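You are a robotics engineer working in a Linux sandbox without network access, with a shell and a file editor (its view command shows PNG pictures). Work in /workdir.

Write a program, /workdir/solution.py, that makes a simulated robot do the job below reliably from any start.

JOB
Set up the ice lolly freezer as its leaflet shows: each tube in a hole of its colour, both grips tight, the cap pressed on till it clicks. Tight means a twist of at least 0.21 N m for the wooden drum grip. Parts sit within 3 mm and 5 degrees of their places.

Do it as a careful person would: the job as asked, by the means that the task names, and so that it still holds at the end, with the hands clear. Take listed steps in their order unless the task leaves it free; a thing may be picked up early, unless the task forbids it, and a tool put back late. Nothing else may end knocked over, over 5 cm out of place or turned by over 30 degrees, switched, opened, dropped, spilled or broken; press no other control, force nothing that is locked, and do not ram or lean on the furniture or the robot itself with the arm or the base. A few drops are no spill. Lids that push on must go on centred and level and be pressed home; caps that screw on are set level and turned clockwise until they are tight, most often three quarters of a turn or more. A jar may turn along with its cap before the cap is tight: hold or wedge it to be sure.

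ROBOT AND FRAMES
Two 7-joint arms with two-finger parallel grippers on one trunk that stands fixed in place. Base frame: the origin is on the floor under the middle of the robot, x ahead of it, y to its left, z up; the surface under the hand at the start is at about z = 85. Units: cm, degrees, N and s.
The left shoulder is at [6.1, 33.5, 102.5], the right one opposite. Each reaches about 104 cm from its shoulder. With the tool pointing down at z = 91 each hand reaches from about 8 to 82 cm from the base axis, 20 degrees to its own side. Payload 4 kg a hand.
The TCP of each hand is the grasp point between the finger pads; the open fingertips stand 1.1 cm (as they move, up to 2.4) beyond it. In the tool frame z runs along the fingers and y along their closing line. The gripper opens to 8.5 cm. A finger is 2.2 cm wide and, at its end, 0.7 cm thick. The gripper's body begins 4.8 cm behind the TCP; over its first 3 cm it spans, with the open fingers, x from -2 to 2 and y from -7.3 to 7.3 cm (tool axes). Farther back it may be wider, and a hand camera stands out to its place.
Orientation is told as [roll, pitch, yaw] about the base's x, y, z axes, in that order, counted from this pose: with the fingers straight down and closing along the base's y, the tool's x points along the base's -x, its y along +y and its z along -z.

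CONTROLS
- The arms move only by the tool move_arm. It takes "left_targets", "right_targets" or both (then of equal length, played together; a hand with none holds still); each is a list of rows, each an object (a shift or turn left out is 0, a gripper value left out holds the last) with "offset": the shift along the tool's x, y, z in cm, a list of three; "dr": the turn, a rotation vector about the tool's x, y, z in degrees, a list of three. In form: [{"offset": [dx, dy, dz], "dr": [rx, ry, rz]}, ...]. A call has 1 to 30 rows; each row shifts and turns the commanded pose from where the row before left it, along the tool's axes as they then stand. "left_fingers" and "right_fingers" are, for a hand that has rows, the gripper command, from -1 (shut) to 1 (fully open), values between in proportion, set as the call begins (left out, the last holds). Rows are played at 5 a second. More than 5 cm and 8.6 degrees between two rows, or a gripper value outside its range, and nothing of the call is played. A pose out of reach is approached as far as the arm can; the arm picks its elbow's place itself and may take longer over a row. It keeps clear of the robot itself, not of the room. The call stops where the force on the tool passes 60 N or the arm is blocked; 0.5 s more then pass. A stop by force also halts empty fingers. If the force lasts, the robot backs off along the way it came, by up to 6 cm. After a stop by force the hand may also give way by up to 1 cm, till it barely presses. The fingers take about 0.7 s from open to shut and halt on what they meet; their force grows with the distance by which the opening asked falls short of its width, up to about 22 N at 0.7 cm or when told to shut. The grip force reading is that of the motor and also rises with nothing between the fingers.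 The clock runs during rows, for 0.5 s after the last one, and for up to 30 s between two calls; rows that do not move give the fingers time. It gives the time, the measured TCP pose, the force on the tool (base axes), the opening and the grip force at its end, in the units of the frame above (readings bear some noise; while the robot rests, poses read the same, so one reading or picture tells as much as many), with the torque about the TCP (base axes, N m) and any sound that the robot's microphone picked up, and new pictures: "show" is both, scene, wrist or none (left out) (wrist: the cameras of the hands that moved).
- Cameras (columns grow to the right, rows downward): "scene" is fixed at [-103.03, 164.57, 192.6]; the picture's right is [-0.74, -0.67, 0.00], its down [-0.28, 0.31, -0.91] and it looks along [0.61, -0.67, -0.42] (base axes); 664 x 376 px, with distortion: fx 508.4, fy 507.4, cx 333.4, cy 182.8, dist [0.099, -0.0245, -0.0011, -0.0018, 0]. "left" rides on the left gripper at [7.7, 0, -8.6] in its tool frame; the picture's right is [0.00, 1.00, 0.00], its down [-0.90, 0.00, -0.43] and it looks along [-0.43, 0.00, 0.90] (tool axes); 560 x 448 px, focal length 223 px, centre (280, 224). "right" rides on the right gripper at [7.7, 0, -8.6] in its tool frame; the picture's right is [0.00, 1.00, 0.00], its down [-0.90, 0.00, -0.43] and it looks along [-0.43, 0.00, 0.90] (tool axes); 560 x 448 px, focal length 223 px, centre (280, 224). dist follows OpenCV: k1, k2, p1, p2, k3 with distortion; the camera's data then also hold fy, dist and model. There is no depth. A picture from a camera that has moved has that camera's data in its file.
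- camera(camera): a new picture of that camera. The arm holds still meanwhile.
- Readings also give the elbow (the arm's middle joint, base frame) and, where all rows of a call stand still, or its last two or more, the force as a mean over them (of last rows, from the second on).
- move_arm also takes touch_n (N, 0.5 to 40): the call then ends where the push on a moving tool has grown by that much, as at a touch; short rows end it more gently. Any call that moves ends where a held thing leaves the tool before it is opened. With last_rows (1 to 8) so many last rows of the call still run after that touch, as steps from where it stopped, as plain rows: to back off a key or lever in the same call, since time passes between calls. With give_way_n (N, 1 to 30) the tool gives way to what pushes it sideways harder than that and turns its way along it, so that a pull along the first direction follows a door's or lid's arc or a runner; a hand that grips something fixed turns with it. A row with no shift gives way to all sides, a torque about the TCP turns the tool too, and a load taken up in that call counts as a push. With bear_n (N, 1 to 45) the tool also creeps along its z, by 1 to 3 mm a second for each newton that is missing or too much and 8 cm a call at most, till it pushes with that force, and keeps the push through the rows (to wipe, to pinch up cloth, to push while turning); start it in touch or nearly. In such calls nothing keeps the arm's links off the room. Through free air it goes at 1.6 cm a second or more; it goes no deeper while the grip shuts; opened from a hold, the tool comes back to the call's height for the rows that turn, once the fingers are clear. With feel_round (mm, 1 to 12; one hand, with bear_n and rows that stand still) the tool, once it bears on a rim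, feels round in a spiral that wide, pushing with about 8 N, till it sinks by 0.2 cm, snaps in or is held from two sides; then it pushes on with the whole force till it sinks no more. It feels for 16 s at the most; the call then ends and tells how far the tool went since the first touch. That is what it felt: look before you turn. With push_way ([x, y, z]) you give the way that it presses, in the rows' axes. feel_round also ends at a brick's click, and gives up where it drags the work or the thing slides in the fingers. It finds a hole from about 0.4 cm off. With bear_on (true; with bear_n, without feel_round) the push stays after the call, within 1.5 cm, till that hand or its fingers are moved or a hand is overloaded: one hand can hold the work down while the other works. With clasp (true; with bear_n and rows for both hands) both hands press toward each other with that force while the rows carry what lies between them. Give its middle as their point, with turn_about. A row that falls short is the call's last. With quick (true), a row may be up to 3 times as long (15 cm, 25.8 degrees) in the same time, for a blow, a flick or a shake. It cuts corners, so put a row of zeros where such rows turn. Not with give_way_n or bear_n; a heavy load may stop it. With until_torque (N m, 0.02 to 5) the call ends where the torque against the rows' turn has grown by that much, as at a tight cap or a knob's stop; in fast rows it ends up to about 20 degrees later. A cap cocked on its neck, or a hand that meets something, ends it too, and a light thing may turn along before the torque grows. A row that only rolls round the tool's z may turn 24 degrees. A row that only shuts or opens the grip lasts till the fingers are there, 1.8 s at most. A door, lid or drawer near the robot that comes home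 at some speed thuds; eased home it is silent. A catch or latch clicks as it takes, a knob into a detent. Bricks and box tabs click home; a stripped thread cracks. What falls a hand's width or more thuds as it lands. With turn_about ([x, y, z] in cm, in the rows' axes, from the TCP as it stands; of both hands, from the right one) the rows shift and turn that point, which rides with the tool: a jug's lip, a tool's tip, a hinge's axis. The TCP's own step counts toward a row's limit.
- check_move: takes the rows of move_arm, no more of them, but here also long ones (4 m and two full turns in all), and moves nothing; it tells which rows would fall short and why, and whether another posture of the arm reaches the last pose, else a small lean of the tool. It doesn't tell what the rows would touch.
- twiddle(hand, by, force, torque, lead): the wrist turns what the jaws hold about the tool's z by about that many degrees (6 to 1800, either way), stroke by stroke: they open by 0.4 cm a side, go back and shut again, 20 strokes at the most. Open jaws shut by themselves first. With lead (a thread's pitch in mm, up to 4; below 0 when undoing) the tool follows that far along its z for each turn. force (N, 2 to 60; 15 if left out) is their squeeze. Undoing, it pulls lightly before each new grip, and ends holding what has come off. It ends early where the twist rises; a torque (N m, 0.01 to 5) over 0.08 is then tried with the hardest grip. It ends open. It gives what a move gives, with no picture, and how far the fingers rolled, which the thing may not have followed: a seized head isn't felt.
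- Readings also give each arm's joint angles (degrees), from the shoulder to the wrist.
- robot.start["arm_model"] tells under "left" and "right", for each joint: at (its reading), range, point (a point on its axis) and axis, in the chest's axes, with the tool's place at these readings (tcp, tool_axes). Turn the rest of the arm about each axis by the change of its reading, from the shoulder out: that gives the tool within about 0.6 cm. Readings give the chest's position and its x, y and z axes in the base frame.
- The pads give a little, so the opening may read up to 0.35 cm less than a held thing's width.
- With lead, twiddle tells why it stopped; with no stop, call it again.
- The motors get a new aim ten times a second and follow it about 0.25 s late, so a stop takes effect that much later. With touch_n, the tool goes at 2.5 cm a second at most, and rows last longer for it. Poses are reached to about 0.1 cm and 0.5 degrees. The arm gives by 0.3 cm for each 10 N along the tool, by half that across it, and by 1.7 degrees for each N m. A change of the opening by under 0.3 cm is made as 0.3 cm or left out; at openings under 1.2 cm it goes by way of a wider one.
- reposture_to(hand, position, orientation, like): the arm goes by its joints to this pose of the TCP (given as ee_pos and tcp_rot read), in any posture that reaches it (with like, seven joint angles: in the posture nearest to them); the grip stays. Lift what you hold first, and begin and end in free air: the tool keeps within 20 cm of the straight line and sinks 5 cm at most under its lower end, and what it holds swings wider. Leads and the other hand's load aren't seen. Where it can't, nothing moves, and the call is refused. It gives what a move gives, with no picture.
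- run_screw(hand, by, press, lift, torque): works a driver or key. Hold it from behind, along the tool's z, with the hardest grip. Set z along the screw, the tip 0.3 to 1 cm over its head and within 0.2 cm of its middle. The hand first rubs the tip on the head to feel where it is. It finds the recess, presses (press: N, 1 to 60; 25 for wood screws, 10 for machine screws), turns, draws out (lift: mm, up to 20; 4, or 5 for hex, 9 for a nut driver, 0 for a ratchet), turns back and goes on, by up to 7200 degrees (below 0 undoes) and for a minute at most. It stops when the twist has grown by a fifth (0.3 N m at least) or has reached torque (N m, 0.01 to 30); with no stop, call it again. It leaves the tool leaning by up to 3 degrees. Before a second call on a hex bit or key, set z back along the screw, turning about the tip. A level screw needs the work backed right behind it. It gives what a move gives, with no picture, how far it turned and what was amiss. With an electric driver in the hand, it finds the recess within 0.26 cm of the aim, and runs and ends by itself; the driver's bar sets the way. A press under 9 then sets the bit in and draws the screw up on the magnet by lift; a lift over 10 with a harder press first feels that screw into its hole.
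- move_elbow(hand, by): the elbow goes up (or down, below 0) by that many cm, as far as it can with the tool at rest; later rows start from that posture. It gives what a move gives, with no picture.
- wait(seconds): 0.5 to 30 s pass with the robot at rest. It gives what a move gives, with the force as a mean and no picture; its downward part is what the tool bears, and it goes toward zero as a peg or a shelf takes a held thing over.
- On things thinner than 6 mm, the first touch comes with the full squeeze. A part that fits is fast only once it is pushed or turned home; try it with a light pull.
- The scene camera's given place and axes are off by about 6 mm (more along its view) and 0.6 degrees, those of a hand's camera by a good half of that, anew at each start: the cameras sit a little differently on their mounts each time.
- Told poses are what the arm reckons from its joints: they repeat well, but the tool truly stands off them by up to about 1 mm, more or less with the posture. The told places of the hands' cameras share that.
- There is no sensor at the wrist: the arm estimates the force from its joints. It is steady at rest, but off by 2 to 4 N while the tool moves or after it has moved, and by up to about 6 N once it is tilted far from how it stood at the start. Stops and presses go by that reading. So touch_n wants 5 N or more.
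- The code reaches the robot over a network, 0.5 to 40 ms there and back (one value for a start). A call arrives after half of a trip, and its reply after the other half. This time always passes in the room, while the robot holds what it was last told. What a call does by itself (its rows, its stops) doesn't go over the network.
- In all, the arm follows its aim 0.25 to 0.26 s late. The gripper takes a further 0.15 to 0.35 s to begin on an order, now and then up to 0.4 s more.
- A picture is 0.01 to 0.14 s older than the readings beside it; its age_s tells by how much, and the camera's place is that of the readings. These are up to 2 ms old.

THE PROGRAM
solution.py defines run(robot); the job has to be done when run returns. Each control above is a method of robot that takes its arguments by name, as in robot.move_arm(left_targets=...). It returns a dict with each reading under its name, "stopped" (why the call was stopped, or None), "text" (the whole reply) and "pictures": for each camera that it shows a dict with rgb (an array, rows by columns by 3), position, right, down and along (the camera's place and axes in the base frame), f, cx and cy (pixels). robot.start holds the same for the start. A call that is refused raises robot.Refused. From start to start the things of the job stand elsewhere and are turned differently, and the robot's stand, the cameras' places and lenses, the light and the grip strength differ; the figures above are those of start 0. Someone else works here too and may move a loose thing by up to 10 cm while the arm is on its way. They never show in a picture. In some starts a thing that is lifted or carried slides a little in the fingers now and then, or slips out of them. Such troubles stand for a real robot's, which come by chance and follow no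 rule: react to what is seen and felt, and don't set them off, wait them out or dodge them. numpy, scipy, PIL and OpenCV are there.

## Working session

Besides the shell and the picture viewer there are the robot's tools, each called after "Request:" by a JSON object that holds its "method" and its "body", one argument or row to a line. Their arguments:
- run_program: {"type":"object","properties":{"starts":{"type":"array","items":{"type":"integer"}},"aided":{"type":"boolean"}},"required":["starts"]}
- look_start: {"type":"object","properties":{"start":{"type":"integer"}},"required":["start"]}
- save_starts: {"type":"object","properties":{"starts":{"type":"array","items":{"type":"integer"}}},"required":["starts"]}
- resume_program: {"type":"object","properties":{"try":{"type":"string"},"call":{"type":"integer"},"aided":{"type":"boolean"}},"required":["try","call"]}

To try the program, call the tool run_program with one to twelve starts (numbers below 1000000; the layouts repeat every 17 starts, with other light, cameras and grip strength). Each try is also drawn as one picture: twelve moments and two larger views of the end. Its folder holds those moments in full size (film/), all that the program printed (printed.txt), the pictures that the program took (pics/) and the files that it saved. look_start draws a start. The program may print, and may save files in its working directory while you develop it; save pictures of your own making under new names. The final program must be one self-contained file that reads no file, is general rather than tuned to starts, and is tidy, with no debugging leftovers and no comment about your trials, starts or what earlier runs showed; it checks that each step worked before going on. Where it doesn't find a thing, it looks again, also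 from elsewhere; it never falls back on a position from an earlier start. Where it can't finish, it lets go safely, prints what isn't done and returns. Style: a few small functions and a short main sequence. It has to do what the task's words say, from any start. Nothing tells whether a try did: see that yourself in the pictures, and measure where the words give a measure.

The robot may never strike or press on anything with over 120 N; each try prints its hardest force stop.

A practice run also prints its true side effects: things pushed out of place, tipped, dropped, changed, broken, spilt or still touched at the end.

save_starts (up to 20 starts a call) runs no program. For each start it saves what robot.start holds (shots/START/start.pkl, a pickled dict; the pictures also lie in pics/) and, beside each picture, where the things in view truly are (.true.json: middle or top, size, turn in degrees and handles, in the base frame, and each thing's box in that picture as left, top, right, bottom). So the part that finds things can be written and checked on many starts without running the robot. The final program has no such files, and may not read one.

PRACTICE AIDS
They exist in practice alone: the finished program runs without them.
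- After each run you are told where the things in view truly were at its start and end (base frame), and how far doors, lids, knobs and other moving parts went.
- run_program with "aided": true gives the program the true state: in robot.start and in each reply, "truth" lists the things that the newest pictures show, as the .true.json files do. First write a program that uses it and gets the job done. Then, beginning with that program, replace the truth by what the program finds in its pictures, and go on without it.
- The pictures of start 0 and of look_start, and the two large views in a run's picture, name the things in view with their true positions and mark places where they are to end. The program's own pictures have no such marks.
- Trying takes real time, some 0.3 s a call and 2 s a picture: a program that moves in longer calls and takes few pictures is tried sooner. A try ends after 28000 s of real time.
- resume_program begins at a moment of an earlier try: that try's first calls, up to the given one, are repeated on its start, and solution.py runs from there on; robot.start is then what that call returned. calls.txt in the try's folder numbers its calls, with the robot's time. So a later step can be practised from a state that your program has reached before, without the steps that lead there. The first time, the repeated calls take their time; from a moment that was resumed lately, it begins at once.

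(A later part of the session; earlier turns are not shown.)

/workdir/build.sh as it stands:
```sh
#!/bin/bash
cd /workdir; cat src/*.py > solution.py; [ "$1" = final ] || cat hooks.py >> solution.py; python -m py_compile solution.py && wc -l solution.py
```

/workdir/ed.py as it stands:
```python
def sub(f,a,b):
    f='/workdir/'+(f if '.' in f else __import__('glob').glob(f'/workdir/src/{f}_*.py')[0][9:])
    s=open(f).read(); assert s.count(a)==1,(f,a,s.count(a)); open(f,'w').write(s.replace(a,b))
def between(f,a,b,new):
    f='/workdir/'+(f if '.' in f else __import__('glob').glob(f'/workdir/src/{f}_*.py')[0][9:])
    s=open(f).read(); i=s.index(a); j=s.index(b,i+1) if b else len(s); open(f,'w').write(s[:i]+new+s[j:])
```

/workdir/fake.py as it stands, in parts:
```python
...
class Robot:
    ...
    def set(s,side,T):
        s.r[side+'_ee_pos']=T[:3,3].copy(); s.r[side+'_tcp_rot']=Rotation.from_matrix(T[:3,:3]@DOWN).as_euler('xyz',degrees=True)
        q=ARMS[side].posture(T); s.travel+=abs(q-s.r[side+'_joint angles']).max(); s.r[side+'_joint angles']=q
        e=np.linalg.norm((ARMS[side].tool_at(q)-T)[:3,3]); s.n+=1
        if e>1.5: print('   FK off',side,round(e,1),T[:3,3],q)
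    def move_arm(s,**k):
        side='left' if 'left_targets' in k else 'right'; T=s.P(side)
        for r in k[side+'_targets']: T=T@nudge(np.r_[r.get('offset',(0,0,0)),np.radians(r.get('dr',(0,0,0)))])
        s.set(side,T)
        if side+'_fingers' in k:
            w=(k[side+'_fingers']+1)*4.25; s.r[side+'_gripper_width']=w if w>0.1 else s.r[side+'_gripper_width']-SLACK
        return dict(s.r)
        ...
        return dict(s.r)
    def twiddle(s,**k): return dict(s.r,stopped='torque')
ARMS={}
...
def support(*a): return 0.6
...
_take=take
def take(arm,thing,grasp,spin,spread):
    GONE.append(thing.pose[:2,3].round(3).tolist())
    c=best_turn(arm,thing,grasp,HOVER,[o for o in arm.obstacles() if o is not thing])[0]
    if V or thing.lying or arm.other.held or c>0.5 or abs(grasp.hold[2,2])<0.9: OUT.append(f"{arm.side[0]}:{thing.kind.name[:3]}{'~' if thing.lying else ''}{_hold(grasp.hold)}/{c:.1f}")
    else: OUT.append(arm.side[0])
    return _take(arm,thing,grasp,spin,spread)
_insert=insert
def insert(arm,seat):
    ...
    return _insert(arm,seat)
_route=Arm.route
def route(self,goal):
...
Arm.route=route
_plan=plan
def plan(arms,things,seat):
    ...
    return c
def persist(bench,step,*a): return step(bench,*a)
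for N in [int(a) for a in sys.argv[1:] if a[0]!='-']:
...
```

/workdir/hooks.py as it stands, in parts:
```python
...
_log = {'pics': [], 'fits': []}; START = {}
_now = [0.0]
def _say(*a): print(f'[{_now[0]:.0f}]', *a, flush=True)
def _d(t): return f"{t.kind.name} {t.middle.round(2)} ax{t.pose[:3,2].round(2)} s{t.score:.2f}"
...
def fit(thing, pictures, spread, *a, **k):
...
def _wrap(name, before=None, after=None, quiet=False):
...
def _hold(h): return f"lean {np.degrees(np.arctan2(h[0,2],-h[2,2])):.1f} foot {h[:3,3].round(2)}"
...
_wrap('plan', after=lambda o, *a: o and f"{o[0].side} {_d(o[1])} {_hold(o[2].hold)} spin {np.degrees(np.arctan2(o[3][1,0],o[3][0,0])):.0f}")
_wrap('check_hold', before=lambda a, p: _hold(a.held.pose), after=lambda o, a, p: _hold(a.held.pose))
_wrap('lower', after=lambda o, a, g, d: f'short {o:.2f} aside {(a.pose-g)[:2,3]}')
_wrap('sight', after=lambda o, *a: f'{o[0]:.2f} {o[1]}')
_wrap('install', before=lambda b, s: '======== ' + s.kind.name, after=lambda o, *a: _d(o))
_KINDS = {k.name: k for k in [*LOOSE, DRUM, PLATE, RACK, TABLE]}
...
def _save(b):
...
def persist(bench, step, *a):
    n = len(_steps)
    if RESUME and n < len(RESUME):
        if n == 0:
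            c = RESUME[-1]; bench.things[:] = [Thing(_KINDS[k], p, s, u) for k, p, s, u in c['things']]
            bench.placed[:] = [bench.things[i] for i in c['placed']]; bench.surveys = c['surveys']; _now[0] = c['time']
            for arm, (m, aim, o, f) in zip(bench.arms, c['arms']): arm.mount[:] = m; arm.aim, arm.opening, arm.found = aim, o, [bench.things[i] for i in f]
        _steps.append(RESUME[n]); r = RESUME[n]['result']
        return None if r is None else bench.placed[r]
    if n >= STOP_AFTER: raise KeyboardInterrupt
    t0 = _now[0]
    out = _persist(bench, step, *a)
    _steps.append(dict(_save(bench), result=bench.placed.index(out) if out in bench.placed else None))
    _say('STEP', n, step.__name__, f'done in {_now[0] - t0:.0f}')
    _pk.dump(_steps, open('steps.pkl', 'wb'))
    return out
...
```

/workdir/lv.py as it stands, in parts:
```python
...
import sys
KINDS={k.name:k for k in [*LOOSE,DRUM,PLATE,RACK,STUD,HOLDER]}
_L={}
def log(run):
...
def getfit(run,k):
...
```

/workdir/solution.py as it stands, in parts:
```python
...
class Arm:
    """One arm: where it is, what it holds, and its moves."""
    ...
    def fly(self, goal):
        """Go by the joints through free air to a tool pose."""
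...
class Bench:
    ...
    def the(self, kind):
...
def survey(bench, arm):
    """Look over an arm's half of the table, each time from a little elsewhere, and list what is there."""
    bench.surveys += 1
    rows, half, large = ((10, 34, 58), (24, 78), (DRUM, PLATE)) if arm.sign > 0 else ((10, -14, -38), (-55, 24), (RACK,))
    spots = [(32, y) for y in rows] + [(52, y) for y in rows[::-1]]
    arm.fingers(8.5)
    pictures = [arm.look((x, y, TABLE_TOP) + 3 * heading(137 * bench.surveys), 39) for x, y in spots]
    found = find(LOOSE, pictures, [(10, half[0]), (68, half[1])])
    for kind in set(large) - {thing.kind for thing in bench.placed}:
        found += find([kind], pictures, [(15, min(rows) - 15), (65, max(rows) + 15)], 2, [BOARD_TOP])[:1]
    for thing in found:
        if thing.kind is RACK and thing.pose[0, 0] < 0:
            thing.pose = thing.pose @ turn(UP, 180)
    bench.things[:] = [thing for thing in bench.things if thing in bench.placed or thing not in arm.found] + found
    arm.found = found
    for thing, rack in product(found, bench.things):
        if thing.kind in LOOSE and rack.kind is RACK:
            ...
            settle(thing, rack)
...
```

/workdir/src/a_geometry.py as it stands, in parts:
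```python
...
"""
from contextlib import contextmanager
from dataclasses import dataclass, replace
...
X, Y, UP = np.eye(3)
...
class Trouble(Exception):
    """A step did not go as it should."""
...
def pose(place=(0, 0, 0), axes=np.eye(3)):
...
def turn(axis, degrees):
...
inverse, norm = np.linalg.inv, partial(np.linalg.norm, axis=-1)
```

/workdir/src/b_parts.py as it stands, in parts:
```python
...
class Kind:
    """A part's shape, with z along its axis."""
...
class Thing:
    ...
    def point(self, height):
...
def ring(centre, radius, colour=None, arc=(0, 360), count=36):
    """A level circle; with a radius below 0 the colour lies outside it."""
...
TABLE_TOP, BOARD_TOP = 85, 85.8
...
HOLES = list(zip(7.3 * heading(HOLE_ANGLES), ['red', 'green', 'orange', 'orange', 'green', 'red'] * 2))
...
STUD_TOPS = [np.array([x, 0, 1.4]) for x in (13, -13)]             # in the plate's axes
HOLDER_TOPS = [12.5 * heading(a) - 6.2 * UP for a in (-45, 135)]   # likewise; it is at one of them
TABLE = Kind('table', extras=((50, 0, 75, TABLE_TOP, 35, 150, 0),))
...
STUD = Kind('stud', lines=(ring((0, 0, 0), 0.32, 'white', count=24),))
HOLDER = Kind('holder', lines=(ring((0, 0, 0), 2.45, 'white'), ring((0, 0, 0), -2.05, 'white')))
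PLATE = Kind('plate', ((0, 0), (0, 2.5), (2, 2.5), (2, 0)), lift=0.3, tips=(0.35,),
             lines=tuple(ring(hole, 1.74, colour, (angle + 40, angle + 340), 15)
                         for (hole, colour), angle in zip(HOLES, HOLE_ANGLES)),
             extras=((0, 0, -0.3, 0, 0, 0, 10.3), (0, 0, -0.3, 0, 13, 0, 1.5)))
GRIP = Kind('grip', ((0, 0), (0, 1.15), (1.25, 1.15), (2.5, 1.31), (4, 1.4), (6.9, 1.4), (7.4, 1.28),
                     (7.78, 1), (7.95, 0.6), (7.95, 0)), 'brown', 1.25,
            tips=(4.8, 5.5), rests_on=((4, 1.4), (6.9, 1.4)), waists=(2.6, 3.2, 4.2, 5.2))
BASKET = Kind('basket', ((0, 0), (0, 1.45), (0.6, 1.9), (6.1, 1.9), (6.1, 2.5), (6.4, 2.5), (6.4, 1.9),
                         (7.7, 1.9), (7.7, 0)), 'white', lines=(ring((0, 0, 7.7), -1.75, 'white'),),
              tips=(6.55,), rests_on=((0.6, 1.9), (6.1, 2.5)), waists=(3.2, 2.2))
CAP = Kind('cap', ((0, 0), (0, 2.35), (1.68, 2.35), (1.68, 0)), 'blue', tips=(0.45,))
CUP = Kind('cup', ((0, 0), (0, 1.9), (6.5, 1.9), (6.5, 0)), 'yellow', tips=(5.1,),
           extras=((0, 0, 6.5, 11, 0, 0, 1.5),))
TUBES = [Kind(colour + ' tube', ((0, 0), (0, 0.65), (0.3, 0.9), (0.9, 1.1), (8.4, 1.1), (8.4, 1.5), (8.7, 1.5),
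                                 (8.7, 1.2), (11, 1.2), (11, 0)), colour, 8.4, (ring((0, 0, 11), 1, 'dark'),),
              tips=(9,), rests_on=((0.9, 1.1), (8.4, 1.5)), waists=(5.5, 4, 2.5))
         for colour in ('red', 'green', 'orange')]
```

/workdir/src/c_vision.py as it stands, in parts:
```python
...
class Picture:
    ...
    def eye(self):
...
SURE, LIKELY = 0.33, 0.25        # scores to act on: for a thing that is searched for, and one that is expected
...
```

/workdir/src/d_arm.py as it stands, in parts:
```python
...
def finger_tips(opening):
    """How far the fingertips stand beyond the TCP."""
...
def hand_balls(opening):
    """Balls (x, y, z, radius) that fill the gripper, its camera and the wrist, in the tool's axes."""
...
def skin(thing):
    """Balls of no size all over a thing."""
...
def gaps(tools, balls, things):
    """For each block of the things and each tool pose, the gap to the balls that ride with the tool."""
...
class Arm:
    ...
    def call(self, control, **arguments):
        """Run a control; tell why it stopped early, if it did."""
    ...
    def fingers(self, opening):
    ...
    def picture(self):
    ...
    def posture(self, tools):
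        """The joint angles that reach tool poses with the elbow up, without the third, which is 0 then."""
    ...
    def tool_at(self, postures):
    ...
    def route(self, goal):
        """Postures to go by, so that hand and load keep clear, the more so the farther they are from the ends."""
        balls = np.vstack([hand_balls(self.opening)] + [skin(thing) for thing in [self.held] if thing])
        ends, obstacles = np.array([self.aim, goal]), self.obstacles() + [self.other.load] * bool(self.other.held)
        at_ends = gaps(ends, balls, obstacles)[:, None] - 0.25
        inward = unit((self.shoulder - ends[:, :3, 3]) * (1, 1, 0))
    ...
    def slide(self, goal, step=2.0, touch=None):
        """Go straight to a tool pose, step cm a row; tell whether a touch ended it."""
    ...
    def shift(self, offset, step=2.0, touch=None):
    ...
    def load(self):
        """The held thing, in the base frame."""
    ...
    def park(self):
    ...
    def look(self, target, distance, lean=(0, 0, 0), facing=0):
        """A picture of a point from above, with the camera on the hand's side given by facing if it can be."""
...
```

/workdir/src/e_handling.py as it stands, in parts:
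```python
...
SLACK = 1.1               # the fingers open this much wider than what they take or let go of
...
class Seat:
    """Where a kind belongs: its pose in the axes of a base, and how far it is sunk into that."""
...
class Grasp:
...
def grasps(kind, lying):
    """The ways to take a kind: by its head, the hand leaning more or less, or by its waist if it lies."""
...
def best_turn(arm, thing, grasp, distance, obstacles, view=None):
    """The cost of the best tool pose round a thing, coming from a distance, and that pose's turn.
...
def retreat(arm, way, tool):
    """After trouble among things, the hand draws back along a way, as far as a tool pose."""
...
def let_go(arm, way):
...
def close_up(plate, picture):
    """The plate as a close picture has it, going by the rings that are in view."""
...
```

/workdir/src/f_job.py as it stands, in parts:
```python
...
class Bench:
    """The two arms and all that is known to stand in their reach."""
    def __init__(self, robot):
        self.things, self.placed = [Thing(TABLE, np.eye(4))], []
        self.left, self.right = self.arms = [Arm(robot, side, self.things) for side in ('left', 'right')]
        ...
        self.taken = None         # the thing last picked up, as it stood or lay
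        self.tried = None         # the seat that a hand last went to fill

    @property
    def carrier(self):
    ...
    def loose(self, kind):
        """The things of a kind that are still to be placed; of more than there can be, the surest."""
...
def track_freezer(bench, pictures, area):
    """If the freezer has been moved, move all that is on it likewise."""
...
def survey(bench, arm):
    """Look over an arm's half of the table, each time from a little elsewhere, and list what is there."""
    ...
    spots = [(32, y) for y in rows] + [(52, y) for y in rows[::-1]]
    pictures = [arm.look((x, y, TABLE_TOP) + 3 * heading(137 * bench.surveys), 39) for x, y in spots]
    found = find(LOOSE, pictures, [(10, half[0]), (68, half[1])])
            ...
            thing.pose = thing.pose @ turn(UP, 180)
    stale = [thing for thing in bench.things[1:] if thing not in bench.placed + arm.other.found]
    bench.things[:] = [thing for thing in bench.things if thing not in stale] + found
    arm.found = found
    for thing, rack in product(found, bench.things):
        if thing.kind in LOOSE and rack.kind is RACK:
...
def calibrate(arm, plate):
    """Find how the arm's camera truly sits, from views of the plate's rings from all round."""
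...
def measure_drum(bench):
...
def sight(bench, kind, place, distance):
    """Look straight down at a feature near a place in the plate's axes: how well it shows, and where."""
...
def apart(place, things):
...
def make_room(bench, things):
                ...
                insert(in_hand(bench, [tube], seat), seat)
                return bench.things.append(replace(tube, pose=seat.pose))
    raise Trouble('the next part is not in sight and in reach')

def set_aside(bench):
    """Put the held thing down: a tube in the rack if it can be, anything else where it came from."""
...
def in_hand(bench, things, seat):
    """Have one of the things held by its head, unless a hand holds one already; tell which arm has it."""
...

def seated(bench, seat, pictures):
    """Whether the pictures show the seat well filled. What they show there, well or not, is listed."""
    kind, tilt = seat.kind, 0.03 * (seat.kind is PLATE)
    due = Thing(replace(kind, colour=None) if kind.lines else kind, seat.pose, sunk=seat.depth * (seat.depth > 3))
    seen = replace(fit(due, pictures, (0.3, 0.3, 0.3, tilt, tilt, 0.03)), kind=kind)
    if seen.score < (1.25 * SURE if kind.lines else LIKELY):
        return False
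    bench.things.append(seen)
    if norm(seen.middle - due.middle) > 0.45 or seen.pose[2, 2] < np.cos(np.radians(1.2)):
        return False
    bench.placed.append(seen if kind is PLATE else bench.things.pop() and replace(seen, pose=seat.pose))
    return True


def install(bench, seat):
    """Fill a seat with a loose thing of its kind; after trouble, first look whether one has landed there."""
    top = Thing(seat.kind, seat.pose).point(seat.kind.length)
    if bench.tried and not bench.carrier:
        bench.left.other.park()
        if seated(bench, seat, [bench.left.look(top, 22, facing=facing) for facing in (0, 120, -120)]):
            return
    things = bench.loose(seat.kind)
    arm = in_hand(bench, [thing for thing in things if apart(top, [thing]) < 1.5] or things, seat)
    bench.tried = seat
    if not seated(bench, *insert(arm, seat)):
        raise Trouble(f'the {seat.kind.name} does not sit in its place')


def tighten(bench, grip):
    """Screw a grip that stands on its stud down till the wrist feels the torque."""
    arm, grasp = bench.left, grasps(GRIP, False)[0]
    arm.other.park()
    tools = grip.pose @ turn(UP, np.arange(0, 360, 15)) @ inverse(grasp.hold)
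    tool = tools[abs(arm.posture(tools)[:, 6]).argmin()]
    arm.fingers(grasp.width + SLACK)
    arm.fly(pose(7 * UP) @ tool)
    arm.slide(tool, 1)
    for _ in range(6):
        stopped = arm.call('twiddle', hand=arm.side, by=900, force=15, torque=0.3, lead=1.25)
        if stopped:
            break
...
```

```bash
cd /workdir; python - <<'E'
from ed import *
sub('f','''        self.tried = None         # the seat that a hand last went to fill
''','')
sub('f','''    stale = [thing for thing in bench.things[1:] if thing not in bench.placed + arm.other.found]
    bench.things[:] = [thing for thing in bench.things if thing not in stale] + found
''','''    bench.things[:] = [thing for thing in bench.things
                       if thing in bench.placed or thing.score and thing not in arm.found] + found
''')
sub('f','[Thing(TABLE, np.eye(4))], []','[Thing(TABLE, np.eye(4), 1)], []')
sub('f','''    pictures = [arm.look((x, y, TABLE_TOP)''','''    arm.fingers(8.5)
    pictures = [arm.look((x, y, TABLE_TOP)''')
sub('f','''                return bench.things.append(replace(tube, pose=seat.pose))
''','''                tube.pose = seat.pose
                bench.things.append(tube)
                return
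''')
between('f','def seated(',None,'''def seated(bench, seat, pictures):
    """Whether the pictures show the seat well filled. What they show there, well or not, is listed."""
    kind, tilt = seat.kind, 0.03 * (seat.kind is PLATE)
    due = Thing(replace(kind, colour=None) if kind.lines else kind, seat.pose, sunk=seat.depth * (seat.depth > 3))
    seen = replace(fit(due, pictures, (0.3, 0.3, 0.3, tilt, tilt, 0.03)), kind=kind)
    bench.things[:] = [thing for thing in bench.things if thing.kind is not kind or apart(due.middle, [thing]) > 1.5]
    if seen.score < (1.25 * SURE if kind.lines else LIKELY):
        return False
    bench.things.append(seen)
    if norm(seen.middle - due.middle) > 0.45 or seen.pose[2, 2] < np.cos(np.radians(1.2)):
        return False
    if kind is not PLATE:
        seen.pose = seat.pose
    bench.placed.append(seen)
    return True


def install(bench, seat):
    """Fill a seat with a loose thing of its kind, first of all one that sits there badly."""
    due, things = Thing(seat.kind, seat.pose), bench.loose(seat.kind)
    things = [thing for thing in things if apart(due.middle, [thing]) < 1.5] or things
    for _ in range(3):
        try:
            if seated(bench, *insert(in_hand(bench, things, seat), seat)):
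                return
        except Trouble as trouble:
            print('Trouble:', trouble)
        if not (bench.carrier and bench.carrier.held.kind is seat.kind):
            break
    if not bench.carrier:
        bench.things.append(due)          # it may have landed there all the same
        if seated(bench, seat, [bench.left.look(due.point(seat.kind.length), 22, facing=a) for a in (0, 120, -120)]):
            return
    raise Trouble(f'the {seat.kind.name} is not in its place')


def first_look(bench):
    if not bench.surveys:
        survey(bench, bench.left)
    plate = bench.the(PLATE)
    plate.pose = calibrate(bench.left, plate).pose


def set_plate(bench):
    drum = measure_drum(bench)
    install(bench, Seat(PLATE, drum, pose(0.4 * UP), 1.8))
    bench.placed.append(drum)


def second_look(bench):
    calibrate(bench.right, bench.the(PLATE))
    survey(bench, bench.right)
    survey(bench, bench.left)


def set_grip(bench, rank):
    plate = bench.the(PLATE)
    _, top = sight(bench, STUD, sorted(STUD_TOPS, key=lambda stud: -plate.pose[1, :3] @ stud)[rank], 16)
    install(bench, Seat(GRIP, plate, pose(top - 0.9 * UP), 0.9))


def tighten(bench):
    """Screw the grip that stands on its stud down till the wrist feels the torque."""
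    arm, grip, grasp = bench.left, bench.placed[-1], grasps(GRIP, False)[0]
    arm.other.park()
    tools = grip.pose @ turn(UP, np.arange(0, 360, 15)) @ inverse(grasp.hold)
    tool = tools[abs(arm.posture(tools)[:, -1]).argmin()]
    arm.fly(pose(7 * UP) @ tool)
    arm.fingers(grasp.width + SLACK)
    with retreat(arm, UP, arm.aim):
        if arm.slide(tool, 0.5, touch=8):
            raise Trouble('the fingers met something on the way to the grip')
    for _ in range(6):
        if stopped := arm.call('twiddle', hand=arm.side, by=900, force=15, torque=0.3, lead=1.25):
            break
    arm.aim, arm.opening = arm.pose, arm.width
    arm.shift(8 * UP)
    if 'torque' not in (stopped or ''):
        raise Trouble('the grip does not come tight')


def set_basket(bench):
    install(bench, Seat(BASKET, bench.the(PLATE), pose(-4.1 * UP), 6.1))


def set_cap(bench):
    _, top = sight(bench, NECK, 3.6 * UP, 16)
    install(bench, Seat(CAP, bench.the(PLATE), pose(top - UP), 1))


def press(bench):
    """Push the cap down with the fingertips till it clicks."""
    arm, cap = bench.left, bench.placed[-1]
    arm.other.park()
    grasp = Grasp(pose((0, 0, finger_tips(1.5))) @ turn(Y, 180) @ pose(-CAP.length * UP), 1.5)
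    _, spin = best_turn(arm, cap, grasp, 5, [thing for thing in bench.things if thing.kind not in (CAP, BASKET)])
    tool = cap.pose @ spin @ inverse(grasp.hold)
    arm.fly(pose(5 * UP) @ tool)
    arm.fingers(1.5)
    arm.slide(pose(0.6 * UP) @ tool)
    for force in (25, 40):
        arm.shift(-2.5 * UP, 0.1, touch=force)
        if heard := 'snap' in arm.reply['text'] or 'click' in arm.reply['text']:
            break
    arm.slide(pose(7 * UP) @ tool)
    if not heard:
        raise Trouble('the cap does not click')


def set_tube(bench, tube, hole):
    install(bench, Seat(tube, bench.the(PLATE), pose(hole - 8.4 * UP), 8.4))


def set_cup(bench):
    _, top = max((sight(bench, HOLDER, top, 26) for top in HOLDER_TOPS), key=lambda seen: seen[0])
    install(bench, Seat(CUP, bench.the(PLATE), pose(top - 4 * UP), 4))


STEPS = [('finding the plate', first_look), ('the plate', set_plate), ('finding the small parts', second_look),
         ('the far grip', set_grip, 0), ('tightening the far grip', tighten),
         ('the near grip', set_grip, 1), ('tightening the near grip', tighten),
         ('the basket', set_basket), ('the cap', set_cap), ('pressing the cap', press),
         *((f'one {tube.name}', set_tube, tube, hole) for tube in TUBES for hole, colour in HOLES if colour == tube.colour),
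         ('the cup', set_cup)]


def persist(bench, step, *arguments):
    """Do a step, and tell whether it worked. After trouble, empty the hands, look round again and have another go."""
    for attempt in range(6):
        try:
            if bench.carrier:
                set_aside(bench)
            if attempt:
                for arm in bench.arms:
                    survey(bench, arm)
            step(bench, *arguments)
            return True
        except bench.faults as trouble:
            print('Trouble:', trouble)
    return False


def stand_clear(bench):
    """Put down whatever is still held, and take both hands away from the freezer."""
    with suppress(*bench.faults):
        if bench.carrier:
            set_aside(bench)
    for arm in bench.arms:
        with suppress(*bench.faults):
            if arm.held and arm.shift(-30 * UP, 0.4, touch=6):
                let_go(arm, 12 * UP)
            arm.park()


def run(robot):
    bench = Bench(robot)
    steps = list(STEPS)
    while steps and persist(bench, *steps[0][1:]):
        steps.pop(0)
    stand_clear(bench)
    print('Not done: ' + ', '.join(name for name, *_ in steps) if steps else 'The freezer is set up.')
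''')
sub('a','import contextmanager','import contextmanager, suppress')
sub('b','''HOLDER = Kind(''','''NECK = Kind('neck', lines=(ring((0, 0, 0), -1.75, 'white'),))
HOLDER = Kind(''')
sub('hooks.py','''_wrap('install', before=lambda b, s: '======== ' + s.kind.name, after=lambda o, *a: _d(o))''','''_wrap('install', before=lambda b, s: '======== ' + s.kind.name, after=lambda o, b, s: _d(b.placed[-1]))
_wrap('seated', after=lambda o, *a: o)
_wrap('set_aside', before=lambda b: b.taken.kind.name)
_wrap('make_room', before=lambda b, t: '')''')
sub('hooks.py','''        _steps.append(RESUME[n]); r = RESUME[n]['result']
        return None if r is None else bench.placed[r]''','''        _steps.append(RESUME[n])
        return True''')
sub('hooks.py','''    _steps.append(dict(_save(bench), result=bench.placed.index(out) if out in bench.placed else None))
    _say('STEP', n, step.__name__, f'done in {_now[0] - t0:.0f}')''','''    _steps.append(_save(bench))
    _say('STEP', n, step.__name__, out, f'in {_now[0] - t0:.0f}')''')
sub('hooks.py','''_wrap('check_hold', before=lambda a, p: _hold(a.held.pose), after=lambda o, a, p: _hold(a.held.pose))''','''_check = check_hold
def check_hold(arm, picture):
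    before = arm.held.pose.copy(); _quiet[0] += 1; t0 = _tm.process_time()
    try: _check(arm, picture)
    finally: _quiet[0] -= 1
    score = support(arm.load, [picture])
    _log['fits'].append(dict(kind=arm.held.kind.name, start=arm.pose @ before, end=arm.load.pose, pics=[picture.n], mount=picture.mount.copy(), score=score, sunk=-np.inf, spread='hold'))
    _say(f"check_hold #{len(_log['fits'])-1}", arm.held.kind.name, _hold(before), '->', _hold(arm.held.pose), f's{score:.2f} ({_tm.process_time()-t0:.1f}s)')''')
sub('lv.py','STUD,HOLDER]','STUD,HOLDER,NECK]')
sub('fake.py','''        q=ARMS[side].posture(T); s.travel+=abs(q-s.r[side+'_joint angles']).max(); s.r[side+'_joint angles']=q
        e=np.linalg.norm((ARMS[side].tool_at(q)-T)[:3,3]); s.n+=1
        if e>1.5: print('   FK off',side,round(e,1),T[:3,3],q)''','''        q=ARMS[side].posture(T); g=ARMS[side].sign; s.r[side+'_joint angles']=np.array([-g*q[0],q[1],0,q[2],g*q[3],q[4],g*q[5]])
        e=abs(ARMS[side].tool_at(q)-T).max(); s.n+=1
        if e>0.01: print('   FK off',side,round(e,1),T[:3,3],q)''')
sub('fake.py','''        for r in k[side+'_targets']: T=''','''        s.travel+=len(k[side+'_targets'])/5+0.5
        assert all(norm(np.array(r.get('offset',(0,0,0))))<5 and norm(np.array(r.get('dr',(0,0,0))))<8.6 for r in k[side+'_targets'])
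        for r in k[side+'_targets']: T=''')
sub('fake.py','def take(arm,thing,grasp,spin,spread):','def take(arm,thing,grasp,spin):')
sub('fake.py','return _take(arm,thing,grasp,spin,spread)','return _take(arm,thing,grasp,spin)')
sub('fake.py','def persist(bench,step,*a): return step(bench,*a)','def persist(bench,step,*a): step(bench,*a); return True\ndef close_up(p,pic): return p\ndef track_freezer(*a): pass')
between('fake.py','_route=Arm.route','_plan=plan','''_route=Arm.route; LACK=[]
def route(self,goal):
    balls = np.vstack([hand_balls(self.opening)] + ([skin(self.held)] if self.held else []))
    ends, obstacles = np.array([self.pose, goal]), self.obstacles()
    names=[t.kind.name for t in obstacles for b in t.kind.blocks]
    try: chain=_route(self,goal)
    except Trouble:
        g=gaps(ends, balls, obstacles)
        print('route',self.side,self.pose[:3,3],self.joints.round(),goal[:3,3],self.posture(goal).round(),g.min(0),[names[i] for i in g.argmin(0)]); raise
    path = self.tool_at(np.linspace(chain[:-1], chain[1:], 40).reshape(-1, 6)); g=gaps(path,balls,obstacles)
    far=norm(path[:, None, :3, 3] - ends[:, :3, 3]).min(1)
    if (far>8).any():
        m=g[:,far>8]; LACK.append(m.min())
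        if m.min()<1.5: OUT.append(f'[{m.min():.1f} {names[m.min(1).argmin()]}]')
    return chain
Arm.route=route
''')
E
./build.sh; export OMP_NUM_THREADS=1; (python fake.py 0 1 2 3 4 5 6 7 8 > o1 2>&1 & python fake.py 9 10 11 12 13 14 15 16 > o2 2>&1; wait); cat o1 o2 | grep -v "is set up" | cut -c1-330
```

```text
1329 solution.py
0 FAIL AttributeError("'NoneType' object has no attribute 'pose'") run persist first_look survey look park fly route route load cpu 0 calls 1 travel 1
1 FAIL AttributeError("'Robot' object has no attribute 'move_elbow'") run persist first_look survey look park fly call cpu 0 calls 1 travel 1
2 FAIL AttributeError("'Robot' object has no attribute 'move_elbow'") run persist first_look survey look park fly call cpu 0 calls 1 travel 1
3 FAIL AttributeError("'Robot' object has no attribute 'move_elbow'") run persist first_look survey look park fly call cpu 0 calls 1 travel 1
4 FAIL AttributeError("'Robot' object has no attribute 'move_elbow'") run persist first_look survey look park fly call cpu 0 calls 1 travel 1
5 FAIL AttributeError("'Robot' object has no attribute 'move_elbow'") run persist first_look survey look park fly call cpu 0 calls 1 travel 1
6 FAIL AttributeError("'Robot' object has no attribute 'move_elbow'") run persist first_look survey look park fly call cpu 0 calls 1 travel 1
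7 FAIL AttributeError("'NoneType' object has no attribute 'pose'") run persist first_look survey look park fly route route load cpu 0 calls 1 travel 1
8 FAIL AttributeError("'Robot' object has no attribute 'move_elbow'") run persist first_look survey look park fly call cpu 0 calls 1 travel 1
9 FAIL AttributeError("'NoneType' object has no attribute 'pose'") run persist first_look survey look park fly route route load cpu 0 calls 1 travel 1
10 FAIL AttributeError("'Robot' object has no attribute 'move_elbow'") run persist first_look survey look park fly call cpu 0 calls 1 travel 1
11 FAIL AttributeError("'NoneType' object has no attribute 'pose'") run persist first_look survey look park fly route route load cpu 0 calls 1 travel 1
12 FAIL AttributeError("'NoneType' object has no attribute 'pose'") run persist first_look survey look park fly route route load cpu 0 calls 1 travel 1
13 FAIL AttributeError("'Robot' object has no attribute 'move_elbow'") run persist first_look survey look park fly call cpu 0 calls 1 travel 1
14 FAIL AttributeError("'Robot' object has no attribute 'move_elbow'") run persist first_look survey look park fly call cpu 0 calls 1 travel 1
15 FAIL AttributeError("'NoneType' object has no attribute 'pose'") run persist first_look survey look park fly route route load cpu 0 calls 1 travel 1
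16 FAIL AttributeError("'NoneType' object has no attribute 'pose'") run persist first_look survey look park fly route route load cpu 0 calls 1 travel 1
```

```bash
cd /workdir; python - <<'E'
from ed import *
sub('d','''        balls = np.vstack([hand_balls(self.opening)] + [skin(thing) for thing in [self.held] if thing])
        ends, obstacles = np.array([self.aim, goal]), self.obstacles() + [self.other.load] * bool(self.other.held)
''','''        balls = np.vstack([hand_balls(self.opening)] + ([skin(self.held)] if self.held else []))
        ends, obstacles = np.array([self.aim, goal]), self.obstacles() + ([self.other.load] if self.other.held else [])
''')
sub('fake.py',"    def twiddle(","    def move_elbow(s,**k): return dict(s.r)\n    def twiddle(")
E
./build.sh; export OMP_NUM_THREADS=1; (python fake.py 0 1 2 3 4 5 6 7 8 > o1 2>&1 & python fake.py 9 10 11 12 13 14 15 16 > o2 2>&1; wait); cat o1 o2 | grep -v "is set up" | cut -c1-330
```

```text
1329 solution.py
0 l l r:gri~-90/0.5 l:gri0/0.4 l l:cap0/0.6 l l l l l l l l l l l r:ora~90/0.5 l:ora0/0.1 r cpu 14 calls 372 travel 716
1 l l r:gri~-75/0.6 l:gri0/0.3 l:bas~60/0.1 l l l l l>1.2 l l l l l l l r:ora~-90/0.7 l:ora0/0.1 l cpu 14 calls 358 travel 711
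2 l r:gri~90/0.7 l:gri0/0.4 r:gri~-90/0.7 l:gri0/0.4 l r l l l l l l r:gre~90/0.8 l:gre0/0.1 r:gre~-120/0.9 l:gre~0/0.1 l l r r r cpu 21 calls 396 travel 784
3 l r:gri~90/0.6 l:gri0/0.4 r:gri~-90/0.6 l:gri0/0.4 l:bas~90/0.3 r:bas20/0.0 l l l l l l l l l l l l l r cpu 20 calls 382 travel 735
4 l r:gri~-90/0.5 l:gri0/0.4 r:gri~-90/0.7 l:gri0/0.4 l l l l l>1.2 l l l l r:gre~-90/0.7 l:gre0/0.1 l l l r l cpu 19 calls 384 travel 759
5 l r:gri~-90/0.5 l:gri0/0.4 r(RACK) r:gri~90/0.8 l:gri-30/1.9 l l l l l>1.2 l l l l l l l l r r cpu 23 calls 390 travel 768
6 l r:gri~-90/0.5 l:gri0/0.4 r:gri~90/0.6 l:gri0/0.4 l l:cap0/0.5 r r r r r l l r l l r r r cpu 19 calls 377 travel 725
7 l l r:gri~90/0.6 l:gri0/0.4 l l l l l>1.2 l l l l r:gre~90/0.7 l:gre0/0.1 l l l r:ora~-90/0.6 l:ora0/0.1 r cpu 15 calls 384 travel 738
8 l r:gri~-75/0.9 l:gri0/0.7 r:gri~-90/0.5 l:gri0/0.4 l l:cap0/0.5 l l l l l l r r l l r r:ora~-90/0.6 l:ora0/0.1 r cpu 19 calls 382 travel 747
9 l r:gri~120/0.5 l:gri~0/0.1 r:gri~105/1.0 l:gri0/0.2 l l l l l>1.2 l>1.2 l l l l l l l r:ora~90/0.6 l:ora0/0.1 l cpu 15 calls 384 travel 742
10 l r:gri~-90/1.1 l:gri0/0.4 r:gri~-105/1.0 l:gri0/0.6 l l l l l>1.2 r:red~105/0.6 l:red20/0.0 l l l r l l l r l cpu 24 calls 384 travel 764
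11 l r:gri~-90/0.5 l:gri0/0.4 r:gri~-75/1.0 l:gri0/0.3 l l l l l>1.2 l l l l r:gre~90/0.6 l:gre0/0.1 l l l l l cpu 19 calls 385 travel 757
12 l r:gri~-75/0.5 l:gri0/0.3 r:gri~105/0.5 l:gri-30/1.2 l l:cap0/0.6 l l l>1.2 l l l r:gre~90/0.6 l:gre0/0.1 r:gre~-90/0.6 l:gre0/0.1 l l l l l cpu 19 calls 395 travel 775
13 l r:gri~-90/0.9 l:gri0/0.4 r:gri~105/0.8 l:gri0/0.2 l l r l r:red~90/1.1 l:red20/0.0 r:red~-75/0.7 l:red20/0.1 l l l r l l l r r cpu 23 calls 396 travel 782
14 l r:gri~90/0.6 l:gri0/0.4 r:gri~105/0.7 l:gri0/0.2 l l l l l l:red30/0.0 l l l l l l l r:ora~90/0.5 l:ora0/0.1 l cpu 14 calls 365 travel 717
15 l r:gri~90/0.6 l:gri0/0.4 r:gri~-90/3.2 l:gri0/0.3 l l l [1.5 grip] l l l l l l l l l l l r cpu 18 calls 375 travel 723
16 l r:gri~-90/0.5 l:gri0/0.4 r:gri~-75/0.7 l:gri0/0.7 l l l l l>1.2 l>1.2 l l l l l l l l l cpu 13 calls 373 travel 730
```

```bash
cd /workdir; export OMP_NUM_THREADS=1; cat > t5.py <<'E'
from lv import *
import time
class A:
    @property
    def load(s): return replace(s.held,pose=s.pose@s.held.pose)
def H(h): return f"{np.degrees(np.arctan2(h[0,2],-h[2,2])):.0f}/{h[2,3]:.1f}"
for run in sys.argv[1:]:
    L=log(run)['fits']; seen=set(); out=[]
    for k,f in enumerate(L):
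        if (isinstance(f['spread'],str) or tuple(f['spread'])[:2]==(0.15,0.02)) and f['pics'][0] not in seen:
            seen.add(f['pics'][0]); s,e,P,_=getfit(run,k); p=P[0]
            a=A(); a.pose=p.tool; a.opening=p.opening; a.held=Thing(s.kind,inverse(p.tool)@s.pose); b=a.held.pose.copy()
            t0=time.time(); check_hold(a,p); d=norm((a.held.pose-b)[:3,3])
            out.append(f"#{k}{s.kind.name[:3]} {support(a.load,P):.2f}"+(f" [{H(b)}>{H(a.held.pose)}]" if d>0.3 else ''))
    print(run,*out,f'{time.time()-t0:.1f}s',sep=', ')
E
python t5.py 016_start0 016_start1 016_start4 016_start9
```

```text
016_start0, #10pla 0.78, #25gri 0.39, #34gri 0.46, #39gri 0.55, #46bas 0.39, #55cap 0.69, #62red 0.54, #69red 0.55, #76red 0.58, #83red 0.60, #90gre 0.59, #97gre 0.54, #104gre 0.50, #111gre 0.60, #118ora 0.53, #125ora 0.50, #132ora 0.58, #139ora 0.62, #144ora 0.49, #155cup 0.49 [0/7.4>28/6.7], #163cup 0.29 [9/7.4>20/7.7], #171cup 0.44 [20/7.8>27/7.4], #179cup 0.34, 0.2s
016_start1, #10pla 0.79, #25gri 0.34, #34gri 0.45, #39gri 0.45, #45gri 0.46, #51gri 0.46, #57gri 0.51, 0.3s
016_start4, #10pla 0.73, #25gri 0.63, #30gri 0.42, #39gri 0.35, #44gri 0.49, #51bas 0.37, #60cap 0.54, #67red 0.57, #74red 0.60, #81red 0.61, #88red 0.62, #95gre 0.57, #102gre 0.55, #109gre 0.54, #116gre 0.56 [-90/1.4>-87/2.0], #121gre 0.48 [-0/11.5>-56/8.0], #125gre 0.54 [-0/11.5>-57/7.9], #129gre 0.54 [-0/11.5>-57/7.6], #133gre 0.13, 0.4s
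016_start9, #10pla 0.73, #25gri 0.52 [120/0.4>117/0.7], #30gri 0.23, #36gri 0.30, #42gri 0.28, #48gri 0.26, 0.3s
```

Request:
{"method": "run_program", "body": {
  "starts": [34,37,39]
}}

```text
start 34: the program ran to its end; ended at 2516 s after 1300 calls; force stops 0; side effects: none; picture: runs/017_start34/film.png
truly, at the start (base frame, cm): ice lolly drum middle [34.9, 18.0, 92.9], turned -90.0 degrees; tube plate middle [40.5, 46.0, 86.9], turned -90.0 degrees; red lolly tube middle [23.0, -2.5, 91.3], turned -90.0 degrees; green lolly tube middle [28.0, -2.5, 91.3], turned -90.0 degrees; orange lolly tube middle [33.0, -2.5, 91.3], turned -90.0 degrees; orange lolly tube middle [45.0, -13.3, 91.3], turned -94.0 degrees; green lolly tube middle [25.9, -23.2, 90.5], turned -41.0 degrees; red lolly tube middle [38.0, -4.2, 91.3], turned -137.0 degrees; red lolly tube middle [42.0, -20.3, 91.3], turned -124.0 degrees; green lolly tube middle [23.0, -12.5, 91.3], turned 73.0 degrees; orange lolly tube middle [33.0, -12.5, 91.3], turned -90.0 degrees; orange lolly tube middle [35.2, -27.5, 86.3], turned 179.0 degrees; green lolly tube middle [28.0, -17.5, 91.3], turned -90.0 degrees; red lolly tube middle [23.0, -17.5, 91.3], turned -90.0 degrees; salt basket middle [24.7, 55.9, 89.6], turned -176.0 degrees; yellow stick cup middle [49.2, -18.9, 91.3], turned 37.0 degrees
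truly, at the end (base frame, cm): ice lolly drum middle [34.9, 18.0, 92.9], turned -91.0 degrees; tube plate middle [35.6, 18.0, 99.4], turned 89.0 degrees; red lolly tube middle [37.3, 11.0, 95.6], turned 172.0 degrees; green lolly tube middle [40.6, 12.7, 95.6], turned -77.0 degrees; orange lolly tube middle [42.6, 16.0, 95.6], turned -101.0 degrees; orange lolly tube middle [28.5, 20.0, 95.6], turned 6.0 degrees; green lolly tube middle [30.3, 12.9, 95.6], turned 16.0 degrees; red lolly tube middle [37.6, 24.9, 95.6], turned 161.0 degrees; red lolly tube middle [33.7, 24.9, 95.6], turned -58.0 degrees; green lolly tube middle [40.8, 23.0, 95.6], turned -114.0 degrees; orange lolly tube middle [42.7, 19.9, 95.6], turned -180.0 degrees; orange lolly tube middle [28.4, 16.2, 95.6], turned 75.0 degrees; green lolly tube middle [30.6, 23.2, 95.6], turned 61.0 degrees; red lolly tube middle [33.5, 10.9, 95.6], turned -32.0 degrees; salt basket middle [35.6, 17.9, 98.4], turned -62.0 degrees; yellow stick cup middle [49.4, -19.1, 91.3], turned 61.0 degrees
                                                                                                                                                                                                                                                                                                                                                                                                                                                                                                                                                                                                                                                                                                                                                                                                                                                                                                                                                                                                                                                                                                                                                                                                                                                                                                                                                                                 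                                                                                                                                                                                                                                                                                                                                                                                                                                                                                                                                                                                                                                                                                                                                                                                                                                                                                                                                                                                                                                                                                                                                                                                                       
END 2516.0

start 37: the program ran to its end; ended at 2474 s after 1276 calls; force stops 0; side effects: none; picture: runs/017_start37/film.png
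truly, at the start (base frame, cm): ice lolly drum middle [41.0, 22.1, 92.9], turned -90.0 degrees; tube plate middle [49.6, 57.0, 86.9], turned -1.0 degrees; red lolly tube middle [29.0, 1.7, 91.3], turned -90.0 degrees; green lolly tube middle [34.0, 1.7, 91.3], turned -90.0 degrees; orange lolly tube middle [39.0, 1.6, 91.3], turned -90.0 degrees; orange lolly tube middle [39.0, -3.4, 91.3], turned -90.0 degrees; green lolly tube middle [34.0, -3.3, 91.3], turned -90.0 degrees; red lolly tube middle [29.0, -3.3, 91.3], turned -90.0 degrees; red lolly tube middle [29.0, -8.3, 91.3], turned -90.0 degrees; green lolly tube middle [34.0, -8.3, 91.3], turned -90.0 degrees; orange lolly tube middle [53.0, -8.3, 91.3], turned 16.0 degrees; orange lolly tube middle [50.8, -13.9, 91.3], turned -82.0 degrees; green lolly tube middle [34.0, -13.3, 91.3], turned -90.0 degrees; red lolly tube middle [29.0, -13.3, 91.3], turned -90.0 degrees; salt basket middle [33.4, 66.2, 87.3], turned -25.0 degrees; yellow stick cup middle [56.2, -14.2, 91.3], turned -80.0 degrees
truly, at the end (base frame, cm): ice lolly drum middle [41.1, 22.2, 92.9], turned -91.0 degrees; tube plate middle [41.7, 22.3, 99.4], turned -91.0 degrees; red lolly tube middle [43.6, 15.4, 95.6], turned 141.0 degrees; green lolly tube middle [36.6, 17.2, 95.6], turned 68.0 degrees; orange lolly tube middle [48.7, 20.2, 95.6], turned -131.0 degrees; orange lolly tube middle [48.9, 24.0, 95.6], turned -5.0 degrees; green lolly tube middle [36.7, 27.6, 95.6], turned 72.0 degrees; red lolly tube middle [43.8, 29.2, 95.6], turned -34.0 degrees; red lolly tube middle [40.0, 29.5, 95.6], turned -30.0 degrees; green lolly tube middle [46.7, 17.0, 95.6], turned -172.0 degrees; orange lolly tube middle [34.8, 24.4, 95.6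], turned 103.0 degrees; orange lolly tube middle [34.7, 20.4, 95.6], turned -124.0 degrees; green lolly tube middle [47.1, 27.4, 95.6], turned 57.0 degrees; red lolly tube middle [39.9, 15.3, 95.6], turned -92.0 degrees; salt basket middle [41.8, 22.4, 98.4], turned 24.0 degrees; yellow stick cup middle [56.5, -14.2, 91.3], turned 62.0 degrees
                                                                                                                                                                                                                                                                                                                                                                                                                                                                                                                                                                                                                                                                                                                                                                                                                                                                                                                                                                                                                                                                                                                                                                                                                                                                                                                                                                                                                                                                                                                                                                                                                                                                                                                                                                                                                                                                                                                                                                                                                                                                                                                                     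                                                                                                                                                                                                                                                                                                                                                                                                                                                   
END 2474.4

start 39: the program ran to its end; ended at 2523 s after 1302 calls; force stops 0; side effects: none; picture: runs/017_start39/film.png
truly, at the start (base frame, cm): ice lolly drum middle [34.9, 18.0, 92.9], turned -90.0 degrees; tube plate middle [40.5, 46.0, 86.9], turned -90.0 degrees; red lolly tube middle [37.9, -2.8, 91.3], turned -22.0 degrees; green lolly tube middle [28.0, -2.5, 91.3], turned -90.0 degrees; orange lolly tube middle [48.1, -16.4, 91.3], turned 86.0 degrees; orange lolly tube middle [33.0, -7.5, 91.3], turned -90.0 degrees; green lolly tube middle [28.0, -7.5, 91.3], turned -90.0 degrees; red lolly tube middle [23.0, -7.5, 91.3], turned -90.0 degrees; red lolly tube middle [23.0, -12.5, 91.3], turned -90.0 degrees; green lolly tube middle [28.0, -12.5, 91.3], turned -90.0 degrees; orange lolly tube middle [33.0, -12.5, 91.3], turned -90.0 degrees; orange lolly tube middle [35.9, -21.4, 91.3], turned 68.0 degrees; green lolly tube middle [24.3, -23.2, 90.5], turned 54.0 degrees; red lolly tube middle [30.1, -21.2, 91.3], turned 35.0 degrees; salt basket middle [23.7, 50.0, 89.6], turned -90.0 degrees; yellow stick cup middle [41.8, -20.0, 91.3], turned 25.0 degrees
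truly, at the end (base frame, cm): ice lolly drum middle [34.9, 18.1, 92.9], turned -90.0 degrees; tube plate middle [35.4, 18.2, 99.4], turned 90.0 degrees; red lolly tube middle [37.2, 11.3, 95.6], turned 176.0 degrees; green lolly tube middle [40.5, 13.0, 95.6], turned -168.0 degrees; orange lolly tube middle [28.3, 16.4, 95.6], turned 44.0 degrees; orange lolly tube middle [42.4, 16.2, 95.6], turned -133.0 degrees; green lolly tube middle [30.4, 23.5, 95.6], turned 61.0 degrees; red lolly tube middle [37.4, 25.1, 95.6], turned -44.0 degrees; red lolly tube middle [33.5, 25.4, 95.6], turned -58.0 degrees; green lolly tube middle [30.4, 13.1, 95.6], turned 74.0 degrees; orange lolly tube middle [42.6, 20.0, 95.6], turned 7.0 degrees; orange lolly tube middle [28.4, 20.3, 95.6], turned 156.0 degrees; green lolly tube middle [40.7, 23.3, 95.6], turned -138.0 degrees; red lolly tube middle [33.6, 11.2, 95.6], turned 45.0 degrees; salt basket middle [35.6, 18.2, 98.4], turned 20.0 degrees; yellow stick cup middle [41.9, -19.4, 91.3], turned -110.0 degrees
                                                                                                                                                                                                                                                                                                                                                                                                                                                                                                                                                                                                                                                                                                                                                                                                                                                                                                                                                                                                                                                                                                                                                                                                                                                                                                                                                                                 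                                                                                                                                                                                                                                                                                                                                                                                                                                                                                                                                                                                                                                                                                                                                                                                                                                                                                                                                                                                                                                                                                                                                                                                                       
END 2523.1
```

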